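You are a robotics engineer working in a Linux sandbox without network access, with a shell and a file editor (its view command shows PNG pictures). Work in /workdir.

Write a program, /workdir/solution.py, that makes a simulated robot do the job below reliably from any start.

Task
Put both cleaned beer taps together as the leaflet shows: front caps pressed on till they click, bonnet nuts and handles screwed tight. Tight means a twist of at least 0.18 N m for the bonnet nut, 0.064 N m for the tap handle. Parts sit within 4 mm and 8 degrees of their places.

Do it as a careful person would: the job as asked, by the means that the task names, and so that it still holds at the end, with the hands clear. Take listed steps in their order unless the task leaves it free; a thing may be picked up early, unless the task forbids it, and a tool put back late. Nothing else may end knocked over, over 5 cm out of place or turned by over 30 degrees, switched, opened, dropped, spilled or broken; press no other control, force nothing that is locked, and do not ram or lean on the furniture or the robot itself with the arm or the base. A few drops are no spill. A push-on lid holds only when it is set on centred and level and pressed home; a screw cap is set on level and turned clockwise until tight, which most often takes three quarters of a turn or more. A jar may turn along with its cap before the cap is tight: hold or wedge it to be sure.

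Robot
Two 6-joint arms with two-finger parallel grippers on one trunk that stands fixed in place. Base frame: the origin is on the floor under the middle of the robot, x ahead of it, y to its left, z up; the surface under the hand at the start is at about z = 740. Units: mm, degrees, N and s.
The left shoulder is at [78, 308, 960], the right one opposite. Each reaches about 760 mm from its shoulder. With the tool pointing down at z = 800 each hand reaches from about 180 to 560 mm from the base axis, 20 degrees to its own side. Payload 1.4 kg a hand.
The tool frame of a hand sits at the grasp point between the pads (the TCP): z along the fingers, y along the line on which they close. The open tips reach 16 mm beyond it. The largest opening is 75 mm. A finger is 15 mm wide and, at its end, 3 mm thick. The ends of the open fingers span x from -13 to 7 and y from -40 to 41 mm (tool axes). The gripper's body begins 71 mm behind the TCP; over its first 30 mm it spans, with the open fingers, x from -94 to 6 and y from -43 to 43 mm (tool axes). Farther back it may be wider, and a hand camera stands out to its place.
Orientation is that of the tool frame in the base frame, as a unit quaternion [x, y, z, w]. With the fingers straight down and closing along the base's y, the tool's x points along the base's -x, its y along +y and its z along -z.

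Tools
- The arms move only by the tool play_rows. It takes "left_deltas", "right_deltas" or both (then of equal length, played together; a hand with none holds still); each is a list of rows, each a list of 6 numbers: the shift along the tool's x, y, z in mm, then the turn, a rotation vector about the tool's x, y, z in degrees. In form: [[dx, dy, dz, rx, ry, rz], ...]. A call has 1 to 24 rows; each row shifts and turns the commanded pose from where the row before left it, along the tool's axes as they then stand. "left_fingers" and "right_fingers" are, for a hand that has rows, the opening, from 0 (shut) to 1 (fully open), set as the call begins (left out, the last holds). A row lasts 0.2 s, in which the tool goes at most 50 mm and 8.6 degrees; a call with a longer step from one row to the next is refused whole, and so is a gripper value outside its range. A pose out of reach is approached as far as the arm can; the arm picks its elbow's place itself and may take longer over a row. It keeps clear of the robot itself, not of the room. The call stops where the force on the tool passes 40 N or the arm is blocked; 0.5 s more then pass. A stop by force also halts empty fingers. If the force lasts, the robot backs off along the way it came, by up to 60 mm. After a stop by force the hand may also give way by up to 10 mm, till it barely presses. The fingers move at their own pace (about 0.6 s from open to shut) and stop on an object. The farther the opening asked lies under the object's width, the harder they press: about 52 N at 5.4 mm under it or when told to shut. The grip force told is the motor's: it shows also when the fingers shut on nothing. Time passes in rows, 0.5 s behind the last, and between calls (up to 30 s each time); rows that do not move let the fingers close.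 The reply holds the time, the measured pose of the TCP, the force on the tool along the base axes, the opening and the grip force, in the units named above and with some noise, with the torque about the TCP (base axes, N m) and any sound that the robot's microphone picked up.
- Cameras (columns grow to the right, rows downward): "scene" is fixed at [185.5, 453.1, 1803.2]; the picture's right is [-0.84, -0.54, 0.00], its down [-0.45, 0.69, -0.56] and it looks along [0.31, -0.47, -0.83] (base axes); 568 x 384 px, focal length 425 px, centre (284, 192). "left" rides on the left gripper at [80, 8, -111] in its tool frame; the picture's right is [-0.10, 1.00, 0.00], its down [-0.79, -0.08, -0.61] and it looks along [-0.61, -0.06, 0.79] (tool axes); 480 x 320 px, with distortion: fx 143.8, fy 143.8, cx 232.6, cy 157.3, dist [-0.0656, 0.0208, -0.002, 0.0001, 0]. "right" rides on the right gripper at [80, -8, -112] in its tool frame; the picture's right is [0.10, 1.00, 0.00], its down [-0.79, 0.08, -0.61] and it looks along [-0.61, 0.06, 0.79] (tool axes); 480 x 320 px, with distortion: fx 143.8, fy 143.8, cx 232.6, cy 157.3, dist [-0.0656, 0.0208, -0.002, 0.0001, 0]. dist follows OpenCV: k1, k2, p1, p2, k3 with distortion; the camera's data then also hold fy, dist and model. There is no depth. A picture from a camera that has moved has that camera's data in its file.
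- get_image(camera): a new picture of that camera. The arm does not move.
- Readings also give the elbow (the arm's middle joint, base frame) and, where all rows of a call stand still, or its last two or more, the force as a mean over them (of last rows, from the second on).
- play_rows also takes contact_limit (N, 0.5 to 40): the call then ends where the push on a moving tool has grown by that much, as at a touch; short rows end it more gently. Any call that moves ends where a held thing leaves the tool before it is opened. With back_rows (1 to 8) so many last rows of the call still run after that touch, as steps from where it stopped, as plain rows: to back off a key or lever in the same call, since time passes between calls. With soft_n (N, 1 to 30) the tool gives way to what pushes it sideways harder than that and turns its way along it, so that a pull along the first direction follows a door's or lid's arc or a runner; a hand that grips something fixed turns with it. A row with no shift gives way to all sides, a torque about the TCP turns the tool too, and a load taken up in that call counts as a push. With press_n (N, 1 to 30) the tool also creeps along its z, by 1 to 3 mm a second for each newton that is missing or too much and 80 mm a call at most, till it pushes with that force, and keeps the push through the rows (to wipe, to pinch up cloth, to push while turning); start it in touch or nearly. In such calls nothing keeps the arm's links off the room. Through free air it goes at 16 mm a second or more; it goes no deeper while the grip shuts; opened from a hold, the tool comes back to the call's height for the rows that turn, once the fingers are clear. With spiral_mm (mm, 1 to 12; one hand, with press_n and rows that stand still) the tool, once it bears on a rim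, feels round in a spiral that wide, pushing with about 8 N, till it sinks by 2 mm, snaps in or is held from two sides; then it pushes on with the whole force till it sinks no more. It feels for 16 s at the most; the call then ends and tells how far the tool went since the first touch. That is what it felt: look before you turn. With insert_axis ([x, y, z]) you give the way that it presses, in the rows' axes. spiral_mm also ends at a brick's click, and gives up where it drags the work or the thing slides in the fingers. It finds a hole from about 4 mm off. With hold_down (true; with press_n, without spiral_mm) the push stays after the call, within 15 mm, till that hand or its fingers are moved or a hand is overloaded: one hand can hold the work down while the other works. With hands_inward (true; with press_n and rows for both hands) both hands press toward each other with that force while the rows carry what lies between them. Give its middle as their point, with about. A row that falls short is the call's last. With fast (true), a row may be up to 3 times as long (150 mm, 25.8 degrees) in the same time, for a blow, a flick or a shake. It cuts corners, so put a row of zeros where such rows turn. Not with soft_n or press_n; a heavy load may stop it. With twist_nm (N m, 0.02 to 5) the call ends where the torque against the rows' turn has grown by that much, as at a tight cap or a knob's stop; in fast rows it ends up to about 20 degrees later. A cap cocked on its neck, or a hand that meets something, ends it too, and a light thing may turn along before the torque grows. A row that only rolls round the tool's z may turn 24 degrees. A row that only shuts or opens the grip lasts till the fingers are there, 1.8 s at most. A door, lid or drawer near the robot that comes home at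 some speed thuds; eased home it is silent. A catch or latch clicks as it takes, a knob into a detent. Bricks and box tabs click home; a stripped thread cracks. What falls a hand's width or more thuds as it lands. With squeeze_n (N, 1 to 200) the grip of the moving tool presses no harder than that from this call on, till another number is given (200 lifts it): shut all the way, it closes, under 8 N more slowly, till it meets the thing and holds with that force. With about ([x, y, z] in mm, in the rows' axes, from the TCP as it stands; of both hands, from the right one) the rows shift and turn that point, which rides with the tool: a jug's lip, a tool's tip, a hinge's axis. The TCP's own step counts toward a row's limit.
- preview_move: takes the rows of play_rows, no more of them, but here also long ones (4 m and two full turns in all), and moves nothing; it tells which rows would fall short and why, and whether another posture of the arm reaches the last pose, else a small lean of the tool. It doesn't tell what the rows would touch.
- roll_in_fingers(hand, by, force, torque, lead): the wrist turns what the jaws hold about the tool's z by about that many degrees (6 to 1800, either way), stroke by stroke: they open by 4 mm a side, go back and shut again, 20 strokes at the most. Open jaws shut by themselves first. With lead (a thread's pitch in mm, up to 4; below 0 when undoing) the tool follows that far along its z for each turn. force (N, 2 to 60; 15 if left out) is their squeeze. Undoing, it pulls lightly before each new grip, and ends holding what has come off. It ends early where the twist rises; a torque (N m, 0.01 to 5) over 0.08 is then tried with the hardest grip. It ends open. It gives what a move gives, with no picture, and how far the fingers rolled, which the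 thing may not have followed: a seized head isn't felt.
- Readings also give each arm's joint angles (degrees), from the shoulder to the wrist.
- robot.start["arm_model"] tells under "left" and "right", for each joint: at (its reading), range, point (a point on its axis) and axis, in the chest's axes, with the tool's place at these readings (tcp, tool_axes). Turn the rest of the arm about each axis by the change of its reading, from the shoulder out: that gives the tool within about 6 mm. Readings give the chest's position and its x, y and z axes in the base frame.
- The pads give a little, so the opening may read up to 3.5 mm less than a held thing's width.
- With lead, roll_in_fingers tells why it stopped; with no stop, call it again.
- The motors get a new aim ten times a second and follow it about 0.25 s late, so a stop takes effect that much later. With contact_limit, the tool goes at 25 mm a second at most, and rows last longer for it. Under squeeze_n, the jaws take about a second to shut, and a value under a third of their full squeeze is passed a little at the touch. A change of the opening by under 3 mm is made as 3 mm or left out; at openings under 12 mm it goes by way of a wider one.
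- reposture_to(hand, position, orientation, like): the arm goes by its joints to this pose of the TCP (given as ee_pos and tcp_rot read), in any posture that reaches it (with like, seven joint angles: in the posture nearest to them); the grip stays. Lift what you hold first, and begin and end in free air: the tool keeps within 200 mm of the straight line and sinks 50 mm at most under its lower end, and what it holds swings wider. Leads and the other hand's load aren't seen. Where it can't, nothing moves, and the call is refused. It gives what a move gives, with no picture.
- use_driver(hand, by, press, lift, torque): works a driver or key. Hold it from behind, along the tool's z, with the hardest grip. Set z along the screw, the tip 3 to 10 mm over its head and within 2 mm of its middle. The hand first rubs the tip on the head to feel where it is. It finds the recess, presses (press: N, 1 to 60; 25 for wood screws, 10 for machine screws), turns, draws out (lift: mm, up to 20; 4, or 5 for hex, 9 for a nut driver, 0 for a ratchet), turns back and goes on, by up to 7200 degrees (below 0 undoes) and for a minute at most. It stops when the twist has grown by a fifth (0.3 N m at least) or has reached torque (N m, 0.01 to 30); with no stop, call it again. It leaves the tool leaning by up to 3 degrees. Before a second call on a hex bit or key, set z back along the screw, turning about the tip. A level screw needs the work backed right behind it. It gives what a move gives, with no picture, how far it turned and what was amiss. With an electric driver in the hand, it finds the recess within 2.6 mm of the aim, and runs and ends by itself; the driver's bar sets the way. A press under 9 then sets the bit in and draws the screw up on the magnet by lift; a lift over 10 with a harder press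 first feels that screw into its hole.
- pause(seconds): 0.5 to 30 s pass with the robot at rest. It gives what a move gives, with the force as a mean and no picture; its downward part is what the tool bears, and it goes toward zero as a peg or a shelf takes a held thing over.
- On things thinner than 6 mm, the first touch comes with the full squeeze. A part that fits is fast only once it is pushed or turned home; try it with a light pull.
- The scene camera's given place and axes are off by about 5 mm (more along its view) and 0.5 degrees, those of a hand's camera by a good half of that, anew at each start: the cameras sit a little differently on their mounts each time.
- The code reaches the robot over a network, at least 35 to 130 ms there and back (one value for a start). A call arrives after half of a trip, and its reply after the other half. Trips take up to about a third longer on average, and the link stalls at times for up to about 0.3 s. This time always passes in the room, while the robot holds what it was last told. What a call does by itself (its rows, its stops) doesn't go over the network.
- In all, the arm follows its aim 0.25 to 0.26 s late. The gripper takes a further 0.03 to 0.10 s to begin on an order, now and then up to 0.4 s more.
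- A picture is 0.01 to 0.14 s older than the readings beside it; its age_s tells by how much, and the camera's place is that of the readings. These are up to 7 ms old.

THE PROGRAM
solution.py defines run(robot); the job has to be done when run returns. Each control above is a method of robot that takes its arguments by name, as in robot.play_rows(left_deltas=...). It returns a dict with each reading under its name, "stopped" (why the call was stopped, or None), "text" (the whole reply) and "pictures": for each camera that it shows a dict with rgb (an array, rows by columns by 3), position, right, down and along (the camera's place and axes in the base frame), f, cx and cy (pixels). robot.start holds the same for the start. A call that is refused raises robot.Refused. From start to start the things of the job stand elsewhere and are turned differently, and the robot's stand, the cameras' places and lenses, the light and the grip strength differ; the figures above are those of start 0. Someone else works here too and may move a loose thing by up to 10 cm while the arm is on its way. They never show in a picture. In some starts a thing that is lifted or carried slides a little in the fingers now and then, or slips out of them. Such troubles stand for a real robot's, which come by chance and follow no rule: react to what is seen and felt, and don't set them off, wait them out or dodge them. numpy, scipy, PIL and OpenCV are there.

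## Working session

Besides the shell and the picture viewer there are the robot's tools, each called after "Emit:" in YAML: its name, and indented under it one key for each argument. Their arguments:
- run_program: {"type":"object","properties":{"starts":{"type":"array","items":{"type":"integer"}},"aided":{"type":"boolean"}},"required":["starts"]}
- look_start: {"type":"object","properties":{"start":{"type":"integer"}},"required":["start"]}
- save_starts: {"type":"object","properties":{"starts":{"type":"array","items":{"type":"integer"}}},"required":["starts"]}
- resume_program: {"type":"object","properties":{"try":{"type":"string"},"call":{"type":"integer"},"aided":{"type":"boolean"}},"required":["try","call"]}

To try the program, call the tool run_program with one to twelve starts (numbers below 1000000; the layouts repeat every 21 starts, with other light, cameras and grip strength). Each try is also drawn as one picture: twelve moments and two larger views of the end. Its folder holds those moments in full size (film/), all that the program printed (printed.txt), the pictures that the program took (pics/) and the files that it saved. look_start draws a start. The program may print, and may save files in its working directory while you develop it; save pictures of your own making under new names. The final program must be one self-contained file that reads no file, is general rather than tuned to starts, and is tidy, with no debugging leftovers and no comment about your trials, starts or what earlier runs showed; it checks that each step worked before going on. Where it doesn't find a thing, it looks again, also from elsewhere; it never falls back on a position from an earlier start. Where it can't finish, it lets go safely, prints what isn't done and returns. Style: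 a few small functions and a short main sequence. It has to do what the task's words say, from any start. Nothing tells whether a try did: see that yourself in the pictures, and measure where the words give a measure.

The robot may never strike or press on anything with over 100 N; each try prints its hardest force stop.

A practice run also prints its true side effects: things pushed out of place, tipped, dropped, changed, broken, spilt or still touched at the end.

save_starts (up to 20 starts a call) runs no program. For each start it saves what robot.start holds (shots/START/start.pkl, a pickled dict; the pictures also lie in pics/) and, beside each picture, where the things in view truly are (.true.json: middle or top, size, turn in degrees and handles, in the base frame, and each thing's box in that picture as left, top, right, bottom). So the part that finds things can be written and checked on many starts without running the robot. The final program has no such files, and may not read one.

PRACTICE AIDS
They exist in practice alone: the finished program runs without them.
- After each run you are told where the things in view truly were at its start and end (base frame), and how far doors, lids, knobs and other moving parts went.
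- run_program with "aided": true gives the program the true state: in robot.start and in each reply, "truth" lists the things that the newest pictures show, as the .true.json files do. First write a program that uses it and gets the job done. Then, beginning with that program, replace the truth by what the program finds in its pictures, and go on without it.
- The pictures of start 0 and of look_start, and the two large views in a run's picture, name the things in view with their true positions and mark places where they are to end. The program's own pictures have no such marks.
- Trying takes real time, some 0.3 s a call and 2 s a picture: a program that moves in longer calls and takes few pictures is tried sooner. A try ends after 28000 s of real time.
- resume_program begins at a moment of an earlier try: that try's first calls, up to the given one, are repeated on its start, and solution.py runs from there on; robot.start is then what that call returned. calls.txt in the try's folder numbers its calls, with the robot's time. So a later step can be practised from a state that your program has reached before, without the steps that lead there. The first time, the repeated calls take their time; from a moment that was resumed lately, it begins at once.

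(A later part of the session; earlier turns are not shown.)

```bash
cd /workdir/src; cat find.py bench.py
```

```text
# ---------------------------------------------------------------- finding the station and the loose parts

TABLE_Z = 740
CELL = 2


def grid(x, y):
    return np.stack(np.meshgrid(np.arange(*x, CELL), np.arange(*y, CELL), 0., indexing="ij"), -1)[:, :, 0]


GRID = grid((-256, 280), (-580, 580))


def ground(points):
    """Height of the table, the tray or the plate under each point."""
    x, y = points[..., 0], abs(points[..., 1])
    return TRAY_TOP * ((abs(x + 60) < 115) & (abs(y - TRAY_Y) < 100)) + 5.5 * ((abs(x - 41.2) < 50) & (y < 140))


def near_edge(point):
    return len(set(ground(point + 11 * np.array([X, Y, -X, -Y])))) > 1


def disc(radius):
    return cv2.getStructuringElement(cv2.MORPH_ELLIPSE, (radius // CELL * 2 + 1,) * 2)


def log_colours(picture, points):
    return np.log(picture.colours(picture.pixels(points)).clip(0) + 15)


def find_station(picture):
    """The station's pose in the robot's frame, from the gaps that its trays and plate leave in the green mat."""
    area, near = grid((50, 950), (-850, 750)) + Z * (TABLE_Z + 8), grid((-240, 140), (-480, 480))
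    colours = log_colours(picture, area)
    green = (colours[..., 1] - np.maximum(colours[..., 0], colours[..., 2])).clip(0, .17)
    green = (green - cv2.blur(green, (45, 45))) * picture.inside(picture.pixels(area))
    best = (0, None)
    for yaw in range(-16, 17, 4):
        mat = np.float32(ground(near @ turn(Z * yaw)) == 0)
        _, score, _, (j, i) = cv2.minMaxLoc(cv2.matchTemplate(green, mat - cv2.blur(mat, (45, 45)), cv2.TM_CCORR))
        best = max(best, (score, frame(area[i, j] - near[0, 0] - Z * 8, turn(Z * yaw))), key=lambda b: b[0])
    pose = Match([picture], STATION, best[1], np.diag([6, 6, 1, .3, .3, 1.5])).pose
    return frame((*pose[:2, 3], TABLE_Z), turn(Z * turn_of(pose[:3, :3])))


class Part:
    def __init__(self, kind, pose, support=1., seen=0.):
        self.kind, self.pose, self.support, self.seen = kind, pose, support, seen
        self.in_hand, self.gripped, self.misses, self.tried = None, None, 0, np.zeros((0, 3, 3))
        self.fitted, self.sure = False, self.in_holder

    @property
    def place(self):
        return self.pose[:3, 3]

    @property
    def evidence(self):
        return (self.support - .22) * self.seen ** .5

    @property
    def in_holder(self):
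        return any(kind in self.kind.like and norm(pose[:3, 3] - self.place) < 6 for kind, pose in HOLDERS)

    def overlaps(self, other):
        return any(a.kind.shape.gaps(local(a.pose, [b.place]), 50)[0] < b.kind.balls[0, 3] / 2 for a, b in ((self, other), (other, self)))


class Map:
    """The bench from above. walls: the distance of each cell from large things that stand on the mat."""

    def __init__(self, pictures):
        heights = ground(GRID)
        floor, mat = GRID + Z * heights[..., None], heights == 0
        surfaces = [cv2.erode(np.uint8(heights == h), disc(2)) for h in np.unique(heights)]
        self.layers, bare = [], ~mat
        for picture in pictures:
            sight = unit(floor - picture.eye)
            seen = picture.inside(picture.pixels(floor)) & (sight[..., 2] < -.33)
            seen[seen] = ~picture.screened(floor[seen] + sight[seen] * 1.5 + Z * 2)
            colours = log_colours(picture, floor)
            light, hue = sum(self.contrast(colours, np.float32(seen * surface)) for surface in surfaces)
            weight = seen * sum(surfaces) * -sight[..., 2] ** 3 * (picture.f / norm(floor - picture.eye)) ** 2
            self.layers.append((np.float32(sight / sight[..., 2:])[..., 1::-1], np.float32(weight), light, hue))
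            green = colours @ vec(-.5, 1, -.5)
            bare |= seen & (green > .42 * np.percentile(np.r_[green[seen & mat], .3], 70))
        large = cv2.morphologyEx(np.uint8(~bare & (GRID[..., 0] > 55)), cv2.MORPH_OPEN, disc(30))
        self.walls = cv2.distanceTransform(1 - large, cv2.DIST_L2, 5).clip(0, 200) * CELL

    @staticmethod
    def contrast(colours, mask):
        """How much each cell of a surface differs in light and in hue from the surface around it."""
        trust = mask
        for size in ((51, 51), (41, 41), (25, 25)):
            change = colours - cv2.blur(colours * trust[..., None], size) / (cv2.blur(trust, size)[..., None] + 1e-6)
            light = change @ np.full(3, 1 / 3, np.float32)
            hue = norm(change - light[..., None])
            trust = mask / (1 + ((np.maximum(light, -.7 * light) ** 2 + 9 * hue ** 2) / .15 ** 2) ** 2)
        return mask * np.array([light, hue])

    def solid(self, height, dark):
        """How surely something fills each cell at this height; dark weighs what is darker than the ground."""
        cells, sums = np.float32((GRID - GRID[0, 0])[..., 1::-1]), 0
        for slope, weight, light, hue in self.layers:
            odd = np.maximum((1 - dark) * light, -dark * light) ** 2 + (4 * hue) ** 2
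            sums = sums + cv2.remap(np.dstack([weight * np.log(.05 + odd / (odd + .05)), weight]),
                                    (cells - height * slope) / CELL, None, cv2.INTER_LINEAR)
        return np.exp((sums[..., 0] - .03) / (sums[..., 1] + .01))

    def blobs(self, kind, rests, height, dark):
        """The poses in which a part would fill a blob, the likeliest first."""
        solid, scores = self.solid(height, dark), []
        for rest in rests:
            inner = np.zeros((2 * int(kind.half / CELL) + 17,) * 2, np.float32)
            for piece in kind.shape.solids:
                cells = apply(rest, piece.corners)[:, 1::-1] / CELL + len(inner) // 2
                cv2.fillConvexPoly(inner, cv2.convexHull(np.int32(cells * 16)), 1, shift=4)
            outer = cv2.dilate(inner, disc(8)) - inner
            scores.append(cv2.filter2D(solid, -1, inner / inner.sum() - outer / outer.sum()))
        scores = np.float32(scores) * (self.walls > 2 + kind.half)
        best = scores.max(0)
        peaks = np.argwhere((best == cv2.dilate(best, disc(14))) & (best > .08))
        return [resting(kind, rests[scores[:, i, j].argmax()], GRID[i, j]) for i, j in sorted(peaks, key=lambda p: -best[tuple(p)])]


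def rests(kind, step, on_edge=False):
    """The ways in which a part can lie, at headings a step apart; a ring may lean on an edge."""
    return [spin(Z * yaw) @ spin(-Y * tilt) @ spin(Z * roll)
            for tilt in kind.tilts + [35] * (on_edge and kind in RINGS) for roll in (0, 90)[:1 + (kind is PISTON)]
            for yaw in range(0, 1 if tilt % 180 == 0 else 180 if kind in RINGS and tilt == 90 else 360, step)]


def resting(kind, rest, place):
    return shifted(rest, vec(*place[:2], ground(place) - apply(rest, kind.corners)[:, 2].min()))


def unlikely(pictures, part):
    """Whether a match is sunk into something, has the wrong colour, or is just a tray's edge, which looks like a lever."""
    core = np.outer((0, -.85, .85), Z * part.kind.half)[:3 if part.kind.half > 20 else 1]
    points = apply(part.pose, core)
    if (np.minimum(STATION.gaps(points, 20), points[:, 2] - ground(points)) + part.kind.shape.gaps(core, 0)).min() < -3.5:
        return True
    if part.kind in RINGS + CUPS:
        yellow = [log_colours(picture, apply(part.pose, WASHER.corners * .75)) @ (X - Z) for picture in pictures]
        return (np.percentile(yellow, 75) > .5) != (part.kind is COLLAR)
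    return part.kind is LEVER and sum(map(near_edge, points)) > 1 and Match(pictures, BALL, part.pose, np.eye(6) / 100).support < .29


def locate(pictures, kind, pose, spread, **options):
    """The part of this kind that rests near this pose."""
    upright = abs(pose[2, 2]) > .995
    freedom = (1, 1, .2, .3, .3, .001 if kind.round else 1) if upright else (1, 1, .7, 1.5, 1.5, 4 if kind.half < 20 else 2)
    match = Match(pictures, kind.shape, pose, np.diag(freedom) * spread, **options)
    part = Part(kind, match.pose, match.support, match.seen)
    if pictures and not part.in_holder and unlikely(pictures, part):
        part.support -= .5
    return part


def track(pictures, kind, pose, shifts, turns, pivot=None):
    """The match of a part near this pose in pictures from one side, where only shifts across the line of sight show."""
    ray = unit(pose[:3, 3] - pictures[-1].eye)
    return Match(pictures, kind.shape, pose, block_diag((np.eye(3) - np.outer(ray, ray)) @ shifts, np.eye(3) * turns), pivot)


def identify(pictures, kind, pose):
    """The part that fits best where one like this seemed to be."""
    place = pose[:3, 3]
    if kind in RINGS + CUPS:
        guesses = [(k, resting(k, rest, place)) for k in kind.like for rest in rests(k, 30 if k is CAP else 45, near_edge(place))]
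    elif Part(kind, pose).in_holder:
        guesses = [(k, nudged(pose, vec(0, 0, 0, 0, 0, yaw))) for k in kind.like for yaw in ((0,) if kind.round else (-15, 0, 15))]
    elif kind in BADGES:
        guesses = [(k, pose @ nudged(np.eye(4), vec(0, 0, 0, angle, 0, 0), DISC)) for k in kind.like for angle in range(0, 360, 24)]
    else:
        guesses = [(kind, nudged(pose, vec(*pose[:3, 2] * along, 0, 0, yaw)) @ spin(Z * roll))
                   for along in (-14, 0, 14) for yaw in (0, 180) for roll in (0, 90)[:2 - kind.round]]
    pictures = [p for p in pictures if p.inside(p.pixels(place), 8) and not p.screened(place[None] + Z * 5)[0]]
    pictures = [p.toward(place, 15 + kind.half) for p in sorted(pictures, key=lambda p: norm(p.eye - place))[:4]]
    rough = [locate(pictures, *guess, 3 + kind.half / 20, most=240, limits=(16, 3)) for guess in guesses]
    fine = [locate(pictures, part.kind, part.pose, 1.5) for part in sorted(rough, key=lambda part: -part.evidence)[:3]]
    return max(fine, key=lambda part: part.evidence)


def find_parts(pictures, known, doubted):
    """The walls on the bench, and the known parts with those that the pictures show; what is like a doubted one counts less."""
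    parts = list(known)

    def missing(kind):
        return sum(k in kind.like for k in STOCK) > sum(part.kind in kind.like for part in parts)

    def add(candidates, least):
        for part, other in itertools.product(candidates, doubted):
            part.support -= .08 * (part.kind in other.kind.like and norm(part.place - other.place) < 20)
        for part in sorted(candidates, key=lambda part: -part.evidence):
            if part.support > least and missing(part.kind) and not any(map(part.overlaps, parts)):
                parts.append(part)
                for picture in pictures:
                    picture.screens.append((part.kind.shape, part.pose, 1))

    add([identify(pictures, kind, pose) for kind, pose in HOLDERS if missing(kind)], .3)
    bench_map = Map(pictures)
    for most, least in ((10, .42), (36, .3)):
        candidates = []
        for kind, height, dark, roll in ((COLLAR, 8, .1, 0), (CAP, 21, 0, 0), (HANDLE, 7, .7, 0), (PISTON, 7, .1, 0),
                                         (LEVER, 7, .1, 0), (BEER, 5, .3, 0), (BEER, 10, .1, 90), (BEER, 25, .3, 90)):
            if missing(kind):
                poses = bench_map.blobs(kind, rests(kind, 15) @ spin(Z * roll) if kind.half > 20 else [np.eye(4)], height, dark)
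                poses = [pose for pose in poses if not any(map(Part(kind, pose).overlaps, parts))]
                candidates += [identify(pictures, kind, pose) for pose in poses[:most]]
        add(candidates, least)
    return bench_map.walls, parts


# ---------------------------------------------------------------- what stands where, and ways past it

PLAY, WIDE = 11, 14  # by how much the jaws open wider than a part, to take it and to swing round it
VIEWS = np.array([(yaw, pitch) for yaw in range(-90, 91, 10) for pitch in range(-10, 71, 10)])
SURVEY = [(-170, 420, 260, 0, 10), (40, 420, 260, 0, 20), (-70, 300, 210, 0, 20), (60, 200, 260, 0, 20),
          (110, 110, 290, -45, 50), (-150, 110, 260, 0, 10)]  # x and y of the point, distance, yaw and pitch
NEAR_VIEWS = [(-35, 45, .27), (0, 20, 0), (35, 45, .27)]


class Bench:
    """The two arms and the parts that are known."""

    def __init__(self, robot):
        station = find_station(Picture(robot.start["pictures"]["scene"]))
        self.arms = {side: Arm(robot, side, station) for side in (LEFT, RIGHT)}
        self.parts = [Part(kind, pose) for kind, pose in HOLDERS]
        self.walls, self.surveys, self.stale, self.doubted = np.maximum(150 - GRID[..., 0], 0), 0, True, []
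        for arm in self.arms.values():
            arm.reposture(arm.model.solve(arm.home))

    def gaps(self, poses, balls, but=None, most=24):
        """The gap between each ball and anything else, for each pose of the balls' frame."""
        points = (balls[..., :3] @ poses[:, :3, :3].transpose(0, 2, 1) + poses[:, None, :3, 3]).reshape(-1, 3)
        reach = most + balls[..., 3].max(initial=0)
        i, j = np.int32((points - GRID[0, 0])[:, :2] / CELL).clip(0, np.subtract(self.walls.shape, 1)).T
        gaps = np.min([points[:, 2], STATION.gaps(points, reach), np.maximum(self.walls[i, j], points[:, 2] - 270)], 0)
        for part in self.parts:
            if part.in_hand is None and part is not but:
                gaps = np.minimum(gaps, part.kind.shape.gaps(local(part.pose, points), reach))
        return (gaps.reshape(-1, balls.shape[-2]) - balls[..., 3]).clip(None, most)

    def clearance(self, arm, poses):
        """How far the hand is from everything, also with empty jaws half shut."""
        widths = [arm.width] + [arm.width / 3] * (arm.width > 65 and not arm.held)
        return np.min([self.gaps(poses, arm.balls(poses, width, arm.held)).min(1) for width in widths], 0)

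    def route(self, arm, goal):
        """Goes to the goal by the shortest way that keeps well clear."""
        arm.withdraw()
        start = arm.pose

        def stops(pose, q):
            poses = np.array([shifted(pose, vec(-back, 0, up)) for back in (0, 50, 110) for up in (0, 40, 90, 160)][1:])
            poses = np.vstack([poses, [pose @ frame(-Z * 50)]])
            return [(pose, q)] + [(T, arm.model.solve(T)) for T in poses[arm.model.rough(poses)[1] > 2]]

        leaving, coming = stops(start, arm.q), stops(goal, arm.model.solve(goal))
        ends, best = self.clearance(arm, np.array([start, goal])), (-np.inf,)
        ways = [tuple(zip(leaving[0], a, b, coming[0])) for a in leaving for b in coming]
        for way, keys in sorted(ways, key=lambda way: norm(np.diff(np.array(way[0])[:, :3, 3], axis=0)).sum()):
            poses = np.array([arm.model.tool(q) for q in between(keys, pace(way, 18))])
            gaps, away = self.clearance(arm, poses), cdist(poses[:, :3, 3], [start[:3, 3], goal[:3, 3]])
            spare = (gaps - np.minimum((ends - 1.5 + away / 8).min(1), 20)).min()
            if spare > 0:
                return arm.run(between(keys, pace(way, 40)))
            if spare > best[0] and gaps.min() > min(*ends, 4) - 2:
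                best = spare, way, keys
        if len(best) == 1:
            raise Trouble("no clear way")
        arm.run(between(best[2], pace(best[1], 15)))

    def travel(self, arm, goal):
        """Takes one arm to the goal; the other stands aside first."""
        other = self.arms[-arm.side]
        if norm((other.pose - other.aside)[:3, 3]) > 60:
            self.route(other, other.aside)
        self.route(arm, goal)

    def look(self, arm, *at):
        """A picture in which all but the given parts count as screens."""
        if arm.held:
            arm.held.pose = arm.pose @ arm.held.in_hand
        picture = arm.picture([(part.kind.shape, part.pose, 1.5) for part in self.parts])
        picture.screens += [(STATION, np.eye(4), -1)] + [(part.kind.shape, part.pose, 0) for part in self.parts if part not in at]
        return picture

    def glance(self, arm, point, distance, yaw, pitch, slant=.14):
        """Turns the hand's camera on the point, from as near to this yaw and pitch as it can; tells whether it could."""
        poses = np.array([tool((0, 0, 0), *view) for view in VIEWS])
        poses[:, :3, 3] = point - poses[:, :3, :3] @ (arm.model.mount()[:3, 3] + distance * unit(vec(-slant, 0, 1)))
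        margin = arm.model.rough(poses)[1]
        heading = np.degrees(np.arctan2(*(point - apply(arm.model.base, arm.chain.points[0]))[1::-1]))
        cost = norm((VIEWS - (heading + yaw, pitch)) * (.6, 1)) + 60 / margin.clip(1)
        hidden = STATION.hides(point + Z * 8, (poses @ arm.model.mount())[:, :3, 3], -1) & (0 < point[2] < 40)
        usable = (margin > 2) & (self.clearance(arm, poses) > 16) & ~hidden
        for pose in poses[usable][np.argsort(cost[usable])[:3]]:
            with contextlib.suppress(Trouble):
                self.travel(arm, pose)
                return True
        return False

    def survey(self):
        """Looks over the bench with both hands for the loose parts, from other places each time."""
        loose, pictures = [part for part in self.parts if not part.fitted], []
        for side, arm in self.arms.items():
            self.travel(arm, arm.home)
            arm.fingers(75)
            pictures.append(self.look(arm, *loose))
            for x, y, distance, yaw, pitch in SURVEY:
                dx, dy, swing = RANDOM.normal(size=3) * 20 * min(self.surveys, 2)
                if self.glance(arm, vec(x + dx, side * y + dy, 0), distance, side * yaw + swing, pitch):
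                    pictures.append(self.look(arm, *loose))
        pictures = [picture for picture in pictures if picture.placed]
        if len(pictures) < 4:
            raise Trouble("the station is not in sight")
        self.walls, self.parts = find_parts(pictures, [part for part in self.parts if part.fitted], self.doubted)
        self.surveys, self.stale = self.surveys + 1, False

    def forget(self, part):
        """Gives up a part that is not where it was; if it was clearly there, the bench has changed."""
        self.parts.remove(part)
        self.stale |= part.support > .4

    def inspect(self, part):
        """Makes sure of a lying part's kind and pose from near by."""
        arm = min(self.arms.values(), key=lambda arm: norm(part.place - apply(arm.model.base, arm.chain.points[0])))
        if arm.width < 70:
            arm.withdraw()
            arm.fingers(75)
        pictures = [self.look(arm, part) for view in NEAR_VIEWS
                    if any(self.glance(arm, part.place, far + part.kind.half, *view) for far in (120, 170, 220, 280))]
        found = identify(pictures, part.kind, part.pose) if pictures or part.misses else part
        if found.support < .36 or any(found.overlaps(other) for other in self.parts if other.sure and other is not part):
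            self.doubted.append(part)
            return self.forget(part)
        part.kind, part.pose, part.support, part.sure = found.kind, found.pose, found.support, True

    def choose(self, kind, side):
        """A loose part of this kind, best one from this side."""
        for _ in range(8):
            likely = [part for part in self.parts if not part.fitted and part.kind in ((kind,) if part.sure else kind.like)]
            if self.stale or not likely:
                self.survey()
                continue
            part = min(likely, key=lambda part: (part.kind is not kind, 200 * part.misses - side * part.place[1]))
            if not part.sure:
                self.inspect(part)
            if part.sure and part.kind is kind:
                return part
        raise Trouble(f"no {kind.name} found")

    def watch(self, arm):
        """Finds how the held part sits in the fingers, also if it has slid."""
        part = arm.held
        if arm.width < 3:
            raise Trouble(f"the {part.kind.name} has slipped out")
        picture, pose = self.look(arm, part), arm.pose @ part.gripped
        firm, slid = (track([picture], part.kind, pose, arm.pose[:3, :3] * (give, .5, give), .7, apply(arm.pose, PAD)) for give in (.7, 4))
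        if slid.support > .4 and slid.score > firm.score + 7:
            firm, part.gripped = slid, inv(arm.pose) @ slid.pose
        part.pose = firm.pose if firm.support > .25 else pose
        part.in_hand = inv(arm.pose) @ part.pose
        return firm
```

```bash
cd /workdir/src; cat plan.py
```

```text
# ---------------------------------------------------------------- planning grips

SPINS = np.array([spin(Z * angle) for angle in range(0, 360, 10)])
LEANS = np.array([tool((0, 0, 0), 0, angle) for angle in range(-180, 180, 5)])
SIDES, SQUARE = SPINS[::18], SPINS[::9]
ENDS = spin(X * 90) @ SIDES
RIM = np.array([spin(X * angle) @ side for angle in range(-70, 71, 10) for side in SIDES])
RAKES = np.array([tool((0, 0, 0), yaw, pitch) @ spin(Z * roll)
                  for yaw in range(-100, 101, 10) for pitch in range(30, 66, 5) for roll in range(0, 360, 30)])
SKEW = np.array([turned @ spin(X * tilt) for turned in SPINS for tilt in (-55, -35, 35, 55)])
SPOTS = np.array([(x, y, 0) for y in (0, 60, -60, 120, -120) for x in (-160, -205)], float)
RAISE, BACK = frame(Z * 30), frame(-Z * 30)

# A way to hold a part: how the jaws may lie on it, where along its z, how far apart, how much higher at the most,
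# at what further cost, and by how much wider they open.
Hold = collections.namedtuple("Hold", "turns along width highest cost play", defaults=(5, 0, PLAY))
MAKESHIFT = 25  # the cost of a hold that only serves to get a part out of a corner
Grip = collections.namedtuple("Grip", "cost tool hold away")  # the tool's pose in the part's frame; the way in and out
Plan = collections.namedtuple("Plan", "cost arm pose grip target")
HOLDS = {PISTON: [Hold(SQUARE, 10, 11, 8), Hold(SIDES, 25, 7, 7, 6), Hold(SQUARE, -15, 11, 8, 12), Hold(ENDS, 0, 68, 9, 20, 7)],
         LEVER: [Hold(SPINS, 22, 8, 7), Hold(SPINS, 8, 8, 7, 8), Hold(SPINS, -11, 16, 6, 16), Hold(SKEW, -11, 16, 6, MAKESHIFT)],
         HANDLE: [Hold(SPINS, along, width, 5, cost) for along, width, cost in ((-20, 20, 0), (-33, 18, 3), (0, 22, 3), (25, 25, 12))],
         **{badge: [Hold(RIM, DISC[2], badge.width, 9)] for badge in BADGES},
         CAP: [Hold(SPINS, 5, CAP.width, 9)],
         NUT: [Hold(SPINS, 2, NUT.width)],
         **{ring: [Hold(SPINS, 3, ring.width), Hold(ENDS, 0, 12, 13, 10)] for ring in RINGS}}


def finger_tips(opening):
    return np.array([(x, y * opening / 2 + thick, 16, 0) for x in (7, -3.5) for y in (1, -1) for thick in (0, y * 3)])


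class Seat:
    """Where a part goes on. Its leading end (face from its middle) comes from lift above the mouth,
    meets the rim leaning and a little aside, sways across it, and straightens as it goes depth in."""

    def __init__(self, kind, side):
        y = side * TAP_Y
        spigot, stem = frame((SPIGOT_X, y, BORE_Z)) @ AHEAD, frame((.5, y, 164))
        self.mouth, self.face, self.lift, self.lean, self.aside, self.sway, self.depth = {
            PISTON: (spigot, 26, 22, 10, -3.7, 5, 24),
            CAP: (spigot, 10, 22, -4, -1, 0, 6),
            LEVER: (frame((0, y, 105)), 34, 36, 0, 0, 0, 9),
            WASHER: (stem, 6, 20, -8, -2.5, 0, 39),
            NUT: (stem, -7, 40, -8, -2.5, 0, 23.6),
            COLLAR: (stem, 6, 20, -8, -2.5, 0, 24),
            HANDLE: (stem, 47, 20, -8, -2.5, 0, 6),
            **dict.fromkeys(BADGES, (frame((SLOT_X, side * SLOT_Y, BAR_TOP)), 35.5, 22, 8, -2.2, 0, 16))}[kind]
        self.kind, self.side, self.part = kind, side, None
        self.name = f"{'left' if side == LEFT else 'right'} {kind.name}"

    def pose(self, deeper=0):
        return self.mouth @ frame(Z * (self.face - self.depth - deeper))

    def offer(self, grip, depth, aside=0, across=0, lean=0):
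        """The tool's pose in the mouth's frame; aside is the way in which the hand slides off when it is blocked."""
        slide = unit(grip[:3, 2] * (1, 1, 0))
        axis = np.cross(Z, slide)
        return frame(slide * aside + axis * across - Z * depth, turn(axis * lean)) @ frame(Z * self.face) @ grip

    def ways(self, grip):
        """For each way to turn the part about its axis: the mouth's pose, and poses that the tool has to pass."""
        mouths = self.mouth @ (SIDES if self.kind in KEYED else SPINS)
        keys = [self.offer(grip, depth, self.aside, 0, self.lean) for depth in (-self.lift, 0)] + [self.offer(grip, self.depth)]
        return mouths, mouths[:, None] @ keys


class Spot:
    """A pose in which a part can lie on the table; it may be let go short of that by a tilt about the jaws' line."""

    def __init__(self, kind, pose, tilt=0):
        self.kind, self.pose, self.tilt = kind, pose, tilt

    def ways(self, grip):
        poses = self.pose @ (SPINS if self.kind.round else SIDES) @ spin(grip[:3, 1] * self.tilt)
        tips = apply(grip, finger_tips(self.kind.width + PLAY)[:, :3])
        poses[:, 2, 3] = -np.minimum((poses[:, 2, :3] @ self.kind.corners.T).min(1), (poses[:, 2, :3] @ tips.T).min(1) - 2)
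        poses = poses[poses[:, 2, 3] < self.pose[2, 3] + 10]
        return poses, np.stack([RAISE @ poses @ grip, poses @ grip], 1)


def awkward(bench, arm, poses, opening, part):
    """How awkward each tool pose is for the arm; endless where it is out of reach or touches something but the part."""
    q, margin = arm.model.rough(poses)
    balls, room = arm.balls(poses[margin > 1], opening), np.zeros(margin.shape)
    room[margin > 1] = (bench.gaps(poses[margin > 1], balls, part, 16) / (1 + .06 * norm(balls[..., :3] - PAD))).min(1)
    pitch, roll = np.degrees(np.arccos(-poses[..., 2, 2].clip(-1, 1))), np.degrees(np.arcsin(poses[..., 2, 1].clip(-1, 1)))
    cost = (15 / margin.clip(1) + 1.5 / room.clip(.01) + ((pitch - 45) / 20) ** 2 + (roll / 20) ** 2
            + ((q[..., 4] - 90) / 60) ** 2 + (q[..., 5] / 90) ** 2 + (8 * poses[..., 0, 2].clip(None, 0)) ** 2)
    return np.where(room > .05, cost, np.inf)


def grips(bench, arm, part, pose, hold):
    """The ways to take the part in this pose with this hold, the best first; after a miss, others get their turn."""
    poses, opening = pose @ frame(Z * hold.along) @ hold.turns[:, None] @ LEANS @ frame(-PAD), hold.width + hold.play
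    poses = poses[poses[..., 2, 2] < -.3]
    poses, least = poses[arm.model.rough(poses)[1] > 1], (hold.play - 5) / (4 + part.misses)
    rise = sum(bench.gaps(shifted(poses, Z * up), finger_tips(opening), part, 2).min(1) < least for up in range(hold.highest + 1))
    poses, rise = shifted(poses, Z * rise[:, None])[rise <= hold.highest], rise[rise <= hold.highest]
    cost = awkward(bench, arm, poses, opening, part) * .6 + rise / 3 + hold.cost
    cost += 4 * ((poses[:, None, :3, :3] * part.tried).sum((2, 3)) > 2.7).sum(1)
    poses, cost, ways, found = poses[cost < 100], cost[cost < 100], [], {}
    exits = [(Z, 30, 0), (-poses[:, :3, 2], 30, 3), (unit(Z + Y * arm.side), 135, 9)]
    for away, length, further in exits[:1] if part.in_holder or part.place[2] > 90 else exits:
        way = [shifted(poses, away * distance) for distance in range(length, 0, -35)]
        costs = cost + awkward(bench, arm, np.array(way + [way[0] @ BACK]), opening, part).mean(0) * .4 + further
        ways += [Grip(c, inv(pose) @ T, hold, (out - T)[:3, 3]) for c, T, out in zip(costs, poses, way[0]) if c < 100]
    for grip in sorted(ways, key=lambda grip: grip.cost):
        look = grip.tool[:3, :3] if part.kind in KEYED and part.in_holder else grip.tool[2, :3]
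        found.setdefault(tuple(look.round(1).flat), grip)
    return list(found.values())[:60]


def placing(bench, arm, part, grip, width, target):
    """The cost of the best way to bring the part to a seat or spot with this grip, and the target's pose for it."""
    poses, keys = target.ways(grip)
    cost = awkward(bench, arm, keys, width + 8, part).mean(1)
    return (cost.min(), poses[cost.argmin()]) if len(cost) else (np.inf, None)


def best_plan(bench, part, pose, targets):
    """The best plan to bring the part from this pose to one of the targets, each given with a further cost."""
    best = Plan(np.inf, None, None, None, None)
    alike = [pose, pose @ spin(X * 180)][:1 + (part.kind in RINGS)]
    holds = [hold for hold in HOLDS[part.kind] if hold.cost < MAKESHIFT or isinstance(targets[0][1], Spot)]
    for hold, arm, pose in itertools.product(holds, bench.arms.values(), alike):
        for grip, (further, target) in itertools.product(grips(bench, arm, part, pose, hold) if hold.cost < best.cost else [], targets):
            if grip.cost + further + 1 < best.cost:
                cost = grip.cost + further + placing(bench, arm, part, grip.tool, hold.width, target)[0]
                best = min(best, Plan(cost, arm, pose, grip, target), key=lambda plan: plan.cost)
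    return best


def free_spots(bench, part, side):
    """Spots on the free table, each with the cost of going on from there to the part's seat on this side."""
    kind, seat, spots = part.kind, Seat(part.kind, side), []
    room = cdist(SPOTS, [other.place for other in bench.parts if other is not part] + [Z * 999]).min(1).clip(0, 110)
    for place, rest in itertools.product(SPOTS[np.argsort(-room, kind="stable")[[0, 2]]], rests(kind, 45)):
        pose = resting(kind, rest, place)
        far = 60 + 10 * rest[0, 2] + 30 * max(-rest[2, 2], 0)
        cost = 6 + min(best_plan(bench, Part(kind, pose), pose, [(0, seat)]).cost, far) + 4 * (abs(rest[2, 2]) < .2)
        spots += [(cost + abs(tilt) / 4, Spot(kind, pose, tilt)) for tilt in (0, -22, 22)]
    return sorted(spots, key=lambda spot: spot[0])


def plan_fetch(bench, part, seat):
    """The plan to take the part straight to its seat, or else to a spot from which that is easier."""
    direct = best_plan(bench, part, part.pose, [(0, seat)])
    if direct.cost < 22:
        return direct
    return min(direct, best_plan(bench, part, part.pose, free_spots(bench, part, seat.side)), key=lambda plan: plan.cost)


def cramped(bench):
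    """The lying parts that are hard to take, or will be once the taps are built."""
    built = copy.copy(bench)
    built.parts = bench.parts + [Part(kind, Seat(kind, side).pose()) for kind in (CAP, NUT, HANDLE) for side in (LEFT, RIGHT)]

    def cost(bench, part):
        return min([grip.cost for arm in bench.arms.values() for grip in grips(bench, arm, part, part.pose, HOLDS[part.kind][0])] + [99])

    return [part for part in bench.parts if part.kind in RINGS + CUPS and cost(built, part) > min(cost(bench, part) + 8, 16)]


def plan_drawing(bench, part):
    """The arm and the tool poses (start, over the part, on it, end) with which shut fingers best draw it into the open."""
    back, tips = -unit(RAKES[:, :3, 2] * (1, 1, 0)), RAKES[:, :3, :3] @ finger_tips(0)[:, :3].T
    top = vec(*part.place[:2], apply(part.pose, part.kind.corners)[:, 2].max())
    touch = shifted(RAKES, top - back * 7 - np.c_[tips[:, :2].mean(2), tips[:, 2].min(1)])
    ways = np.stack([shifted(touch, back * out + Z * up) for out, up in ((90, 35), (0, 6), (0, 0), (90, 0))], 1)
    hemmed = -STATION.gaps(top + back * 90 + Z * 80, 100).clip(0, 100) / 3
    costs = {arm: awkward(bench, arm, ways, 0, part).mean(1) + hemmed for arm in bench.arms.values()}
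    arm = min(costs, key=lambda arm: costs[arm].min())
    if costs[arm].min() == np.inf:
        raise Trouble(f"no way to get at the {part.kind.name}")
    return arm, ways[costs[arm].argmin()]


def plan_strokes(bench, part, point):
    """The arm and the tool poses, 7.5 degrees apart, of the best stroke to turn the part clockwise."""
    best = (np.inf, None, None)
    for arm, pitch in itertools.product(bench.arms.values(), (35, 45, 55)):
        poses = np.array([tool(point, yaw, pitch) @ frame(-PAD) for yaw in np.arange(105, -106, -7.5)])
        cost = np.maximum(*(awkward(bench, arm, poses @ back, part.kind.width + WIDE, part) for back in (np.eye(4), BACK)))
        for count in (13, 10, 7):
            for i in range(len(poses) - count + 1):
                best = min(best, (cost[i:i + count].max() + 80 / count, arm, poses[i:i + count]), key=lambda plan: plan[0])
    if best[1] is None:
        raise Trouble("no room to turn it")
    return best[1:]
```

```bash
cd /workdir/src; cat job.py
```

```text
# ---------------------------------------------------------------- the job

SEARCH = [(0, 0), (-1.5, 0), (1.5, 0), (0, 1), (0, -1), (-3, 0), (3, 0)]
FINGER_TIP = vec(-3.5, 0, 16)
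THREADS = {NUT: (133, 4.4), HANDLE: (184, 5)}  # height at which it is turned, and how far it goes down


def grasp(arm, width, squeeze=200):
    arm.fingers(0, squeeze)
    if arm.width < 3 or abs(arm.width - width) > 4:
        raise Trouble("the fingers missed the part")


def let_go(arm):
    arm.rest()
    arm.fingers(arm.width + PLAY + 1)
    if arm.held:
        arm.held.pose = arm.pose @ arm.held.in_hand
        arm.held.in_hand = arm.held = None
    arm.note_exit(-arm.pose[:3, 2], 40)
    arm.withdraw()


def draw_out(bench, part):
    """Lays the shut fingers on a part that the jaws cannot get at, and draws it into the open."""
    arm, (start, over, on, end) = plan_drawing(bench, part)
    arm.withdraw()
    arm.fingers(0)
    bench.travel(arm, start)
    bench.look(arm)
    arm.note_exit(unit((start - over)[:3, 3]), 0)
    arm.line(nudged(over, step_to(over, start) * .2), 10)
    bench.look(arm)
    arm.settle(over, 2, lean=2)
    for pose in (on, end):
        arm.line(shifted(pose, -Z * 6), 4)
    arm.line(start, 10)
    arm.exit, bench.stale = None, True


def pick(bench, part, plan):
    """Comes down on the part in stages, finding it anew at each, and takes it."""
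    arm, grip, kind, pictures = plan.arm, plan.grip, part.kind, []
    part.sure, part.misses = False, part.misses + 1
    if arm is None:
        if part.place[2] < 40 and not part.in_holder:
            draw_out(bench, part)
        raise Trouble(f"the jaws could not get at the {kind.name}")
    part.pose, part.tried = plan.pose, np.vstack([part.tried, [(plan.pose @ grip.tool)[:3, :3]]])
    arm.withdraw()
    arm.fingers(grip.hold.width + grip.hold.play)
    bench.travel(arm, shifted(part.pose @ grip.tool, grip.away) @ BACK)
    arm.note_exit(unit(grip.away - arm.pose[:3, 2] * 30), 0)
    stages = [(distance, (2, 2, 4)) for distance in np.arange(norm(grip.away) - 5, 20, -35)]
    for distance, tolerance in stages + [(4, (1.5, 1.5, 3)), (0, (1.2, 1.2, .8))]:
        pictures.append(bench.look(arm, part))
        found = track(pictures, kind, plan.pose, np.eye(3) * 1.5, 1.5)
        last = track(pictures[-1:], kind, found.pose, np.eye(3) * .5, .5)
        if last.seen > 25 and last.support < (.25 if kind is PISTON else .41) - .05 * part.misses or abs(found.step[2]) > 3 + part.misses:
            raise Trouble(f"the {kind.name} is not where it was")
        part.pose = found.pose
        goal = shifted(part.pose @ grip.tool, unit(grip.away) * distance)
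        if distance:
            arm.line(goal, 14)
        arm.settle(goal, tolerance, lean=2 if distance else 1.2)
    grasp(arm, grip.hold.width)
    bench.look(arm, part)
    off = step_to(inv(grip.tool), inv(arm.pose) @ part.pose)
    part.in_hand = part.gripped = nudged(inv(grip.tool), off * (1, 0, 1, 0, 1, 0))  # the pads put the rest right
    part.misses, part.tried, arm.held = 0, part.tried[:0], part
    arm.note_exit(unit(grip.away + Z * 6), norm(grip.away))
    arm.withdraw()


def placing_held(bench, arm, target):
    return placing(bench, arm, arm.held, inv(arm.held.in_hand), arm.width - 3, target)


def put_down(bench, arm, spots):
    """Lays the held part on the best of the spots."""
    part, spot = arm.held, min(spots, key=lambda spot: spot[0] + placing_held(bench, arm, spot[1])[0])[1]
    cost, pose = placing_held(bench, arm, spot)
    if cost == np.inf:
        raise Trouble(f"no place for the {part.kind.name}")
    bench.travel(arm, RAISE @ pose @ inv(part.in_hand))
    arm.note_exit(Z, 0)
    for height in (6, -1.5):
        bench.watch(arm)
        arm.line(frame(Z * height) @ pose @ inv(part.in_hand), 6)
    let_go(arm)
    part.pose = spot.pose


def lay_aside(bench, arm, side):
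    put_down(bench, arm, free_spots(bench, arm.held, side))


def take_stock(bench):
    """Looks the bench over, more than once if parts are missing."""
    for _ in range(3):
        bench.survey()
        for part in [part for part in bench.parts if part.support < .42]:
            bench.inspect(part)
        if len(bench.parts) == len(STOCK):
            return


def make_room(bench):
    """Moves the parts that the built taps would hem in."""
    for arm in bench.arms.values():
        if arm.held:
            lay_aside(bench, arm, arm.side)
    if bench.stale:
        take_stock(bench)
    for part in cramped(bench):
        bench.inspect(part)
        if not part.sure:
            raise Trouble(f"the {part.kind.name} is not where it seemed to be")
        plan = best_plan(bench, part, part.pose, free_spots(bench, part, LEFT))
        pick(bench, part, plan)
        lay_aside(bench, plan.arm, LEFT)


def fetch(bench, seat):
    """Gets a part for the seat into a hand, by way of the table if it lies badly; gives the arm."""
    for _ in range(5):
        arm = next((arm for arm in bench.arms.values() if arm.held), None)
        if arm is None:
            part = bench.choose(seat.kind, seat.side)
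            plan = plan_fetch(bench, part, seat)
            pick(bench, part, plan)
            if plan.target is not seat:
                lay_aside(bench, plan.arm, seat.side)
                continue
            arm = plan.arm
        if arm.held.kind is seat.kind and not arm.held.misses and placing_held(bench, arm, seat)[0] < np.inf:
            return arm
        lay_aside(bench, arm, seat.side)
    raise Trouble(f"no good grip on the {seat.kind.name}")


def aim(bench, arm, goal, tip):
    """Steers the held part by sight until its tip is where it is in the goal pose."""
    part, tolerance = arm.held, .7 + .7 * abs(goal[:3, 2])
    for _ in range(3):
        bench.watch(arm)
        error = abs(step_to(goal @ frame(tip), part.pose @ frame(tip)))
        if (error < np.r_[tolerance * 1.3, 2.5, 2.5, 2.5]).all():
            return
        if error[:3].max() > 3.5:
            arm.line(goal @ inv(part.in_hand), 4)
        arm.settle(goal @ inv(part.in_hand), tolerance, apply(part.in_hand, tip), 2)


def reached(arm, seat, depth):
    """Whether the held part's leading end is this deep in the seat's mouth."""
    end = local(seat.mouth, apply(arm.pose @ arm.held.in_hand, -Z * seat.face))
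    return -end[2] > depth and norm(end[:2]) < 4.5


def feel_for_slot(bench, arm, seat, mouth):
    """Turns the lever to and fro on the piston until its flat foot sinks into the slot; gives the mouth, turned with it."""
    mouths, hand = mouth @ [spin(Z * angle) for angle in np.r_[15:90:15, 90:-91:-15]], seat.offer(inv(arm.held.in_hand), 7)
    for turned in mouths[awkward(bench, arm, mouths @ hand, arm.width, arm.held) < 40]:
        if reached(arm, seat, 4):
            break
        bench.look(arm)
        arm.line(turned @ hand, 14)
        mouth = turned
    return mouth


def insert(bench, arm, seat):
    """Feels the held part into its mouth and brings it to its depth; tells whether it went."""
    part, lever, rows = arm.held, seat.kind is LEVER, np.arange(1, 46)
    mouth, entry = placing_held(bench, arm, seat)[1], 7 if lever else min(seat.depth + 4, 13)

    def hand(*key):
        return mouth @ seat.offer(inv(part.in_hand), *key)

    for n, (aside, across) in enumerate(SEARCH[:2] if lever else SEARCH):
        leaning = seat.aside + aside, across, seat.lean
        bench.travel(arm, hand(-seat.lift, *leaning))
        bench.watch(arm)
        arm.rest()
        arm.note_exit(mouth[:3, 2], 0)
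        arm.line(hand(-6, *leaning), 8)
        aim(bench, arm, hand(-3.5, *leaning) @ part.in_hand, -Z * seat.face)
        keys = [(-3.5, *leaning), (0, *leaning), (7, aside, across, seat.lean), (entry, 0, 0, 0)]
        keys = between(keys, np.interp(rows, (0, 5, 31, 45), range(4)))
        keys[:, 2] += seat.sway * (-1) ** n * np.interp(rows, (3, 27, 39), (.4, 1, 0)) * np.sin(rows * np.pi / 6)
        arm.follow([hand(*key) for key in keys])
        if lever:
            mouth = feel_for_slot(bench, arm, seat, mouth)
        if reached(arm, seat, 3) and seat.depth > 7:
            arm.line(hand(seat.depth + 4 * (seat.kind is not PISTON)), 4)
        if reached(arm, seat, max(seat.depth - 4, 4.2 - n / 4)):
            return True
    return False


def press_cap(arm):
    """Presses harder and harder until the cap clicks and stays on; the soft wrist passes on a hard push only along the hand."""
    q, tip, along = arm.q, arm.held.in_hand[:3, 3], arm.pose[:3, 2]
    arm.snapped, force = False, np.zeros(3)
    for push in range(3, 32, 4):
        last, force = force, 11 * X + push * along
        arm.play([q + arm.bearing(q, f, tip) for f in between([last, force], (.3, .7, 1, 1, 1))])
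        if arm.snapped:
            arm.play([q + arm.bearing(q, f, tip) for f in np.linspace(force, 0, 6)])
            arm.rest()
            arm.fingers(CAP.width + 4)
            if arm.snapped:
                return
            grasp(arm, CAP.width)
    raise Trouble("the front cap does not click")


def check(bench, arm, part, pose):
    """Makes sure by a picture, and by more from elsewhere if in doubt, that the part sits in this pose."""
    part.pose, part.fitted, pictures = pose, False, []
    for view in [None] + NEAR_VIEWS:
        if view is None or bench.glance(arm, part.place, 130 + part.kind.half, *view):
            pictures.append(bench.look(arm, part))
            match = Match(pictures, part.kind.shape, pose, np.diag(np.r_[.5 + 3.5 * abs(pose[:3, 2] * Z), 1, 1, .01]))
            if match.support > .25 and (-2.8 if part.kind in BADGES else -9) < match.step[2] < 2.8:
                part.fitted = True
                return
    if match.support > .25:
        part.pose, part.sure = match.pose, match.step[2] > 0
    elif part in bench.parts:
        bench.forget(part)
    raise Trouble(f"the {part.kind.name} does not sit at its place")


def put_on(bench, seat):
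    arm = fetch(bench, seat)
    part = seat.part = arm.held
    part.misses += 1  # so that a failure is followed by a new grip
    if not insert(bench, arm, seat):
        raise Trouble(f"the {part.kind.name} does not go on")
    if seat.kind is CAP:
        press_cap(arm)
    let_go(arm)
    if seat.kind is not PISTON:
        check(bench, arm, part, seat.pose())


def push_home(bench, seat):
    """Pushes the piston to its stop with the shut fingers."""
    def finger(x):
        return tool((x, seat.side * TAP_Y, BORE_Z - 10), 0, 40) @ frame(-FINGER_TIP)

    arm = min(bench.arms.values(), key=lambda arm: awkward(bench, arm, np.array([finger(-85), finger(-42)]), 0, seat.part).sum())
    bench.travel(arm, finger(-88))
    bench.look(arm)
    arm.fingers(0)
    arm.note_exit(-X, 0)
    arm.settle(finger(-75), (3, 1, 2))
    for x in (-50, -22):
        bench.look(arm)
        arm.line(finger(x), 4)
    end = apply(arm.pose, FINGER_TIP)[0]
    arm.withdraw()
    if abs(end + 39) > 3.5:
        raise Trouble("the piston is not at its stop")
    seat.part.pose, seat.part.fitted = seat.pose(27), True


def screw(bench, seat):
    """Turns the part stroke by stroke until the twist stays well above that of free turning."""
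    part, (height, drop) = seat.part, THREADS[seat.kind]
    arm, poses = plan_strokes(bench, part, vec(*seat.mouth[:2, 3], height))
    arm.fingers(part.kind.width + WIDE)
    bench.travel(arm, poses[0] @ BACK)
    bench.look(arm)
    arm.note_exit(-arm.pose[:3, 2], 0)
    arm.line(poses[0], 12)
    bench.look(arm)
    pieces, twists, high = np.split(poses[1:], len(poses) // 3), [], 0
    for n in range(100):
        if n % len(pieces) == 0:
            if n:
                arm.fingers(part.kind.width + WIDE)
                arm.follow(poses[::-1])
            arm.settle(poses[0], 2, lean=3)
            arm.rest()
            grasp(arm, part.kind.width, 28)
        arm.follow(pieces[n % len(pieces)], relax=False)
        twists.append(arm.reply[arm.name + "_wrist_torque"][2])
        free = np.median(twists[n % len(pieces):-1:len(pieces)] or [.2])
        high = (high + 1) * (twists[-1] > min(free + .2, .4))
        if high == 2:
            let_go(arm)
            return check(bench, arm, part, seat.pose(drop))
    raise Trouble(f"the {part.kind.name} does not get tight")


def clear_hand(bench, arm):
    if arm.held:
        lay_aside(bench, arm, arm.side)
    bench.route(arm, arm.aside)


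def recover(bench):
    """Gets the hands out of tight places after a trouble, and gives up a part that has slipped out."""
    for arm in bench.arms.values():
        arm.rest()
        if arm.held:
            arm.fingers(0)
        if arm.held and arm.width < 3:
            bench.forget(arm.held)
            arm.held, bench.stale = None, True
        if arm.exit and not arm.held:
            arm.fingers(arm.width + PLAY)
        arm.withdraw()


def attempt(bench, action, *target):
    """Tries a step several times; tells whether it worked."""
    for _ in range(9):
        try:
            action(bench, *target)
            return True
        except Trouble as trouble:
            print("Trouble:", trouble)
            with contextlib.suppress(Trouble):
                recover(bench)
    return False


def leaflet():
    """The steps in their order: the left tap, the right tap, the badges."""
    tap = [(PISTON, push_home), (CAP,), (LEVER,), (WASHER,), (NUT, screw), (COLLAR,), (HANDLE, screw)]
    parts = [(Seat(kind, side), after) for side in (LEFT, RIGHT) for kind, *after in tap] + [(Seat(BEER, LEFT), []), (Seat(WATER, RIGHT), [])]
    return [(action, seat) for seat, after in parts for action in (put_on, *after)]


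def run(robot):
    bench, steps = Bench(robot), leaflet()
    attempt(bench, make_room)
    while steps and attempt(bench, *steps[0]):
        steps.pop(0)
    if steps:
        print("Not done:", ", ".join(dict.fromkeys(seat.name for _, seat in steps)))
    for arm in sorted(bench.arms.values(), key=lambda arm: not arm.held):
        attempt(bench, clear_hand, arm)
```

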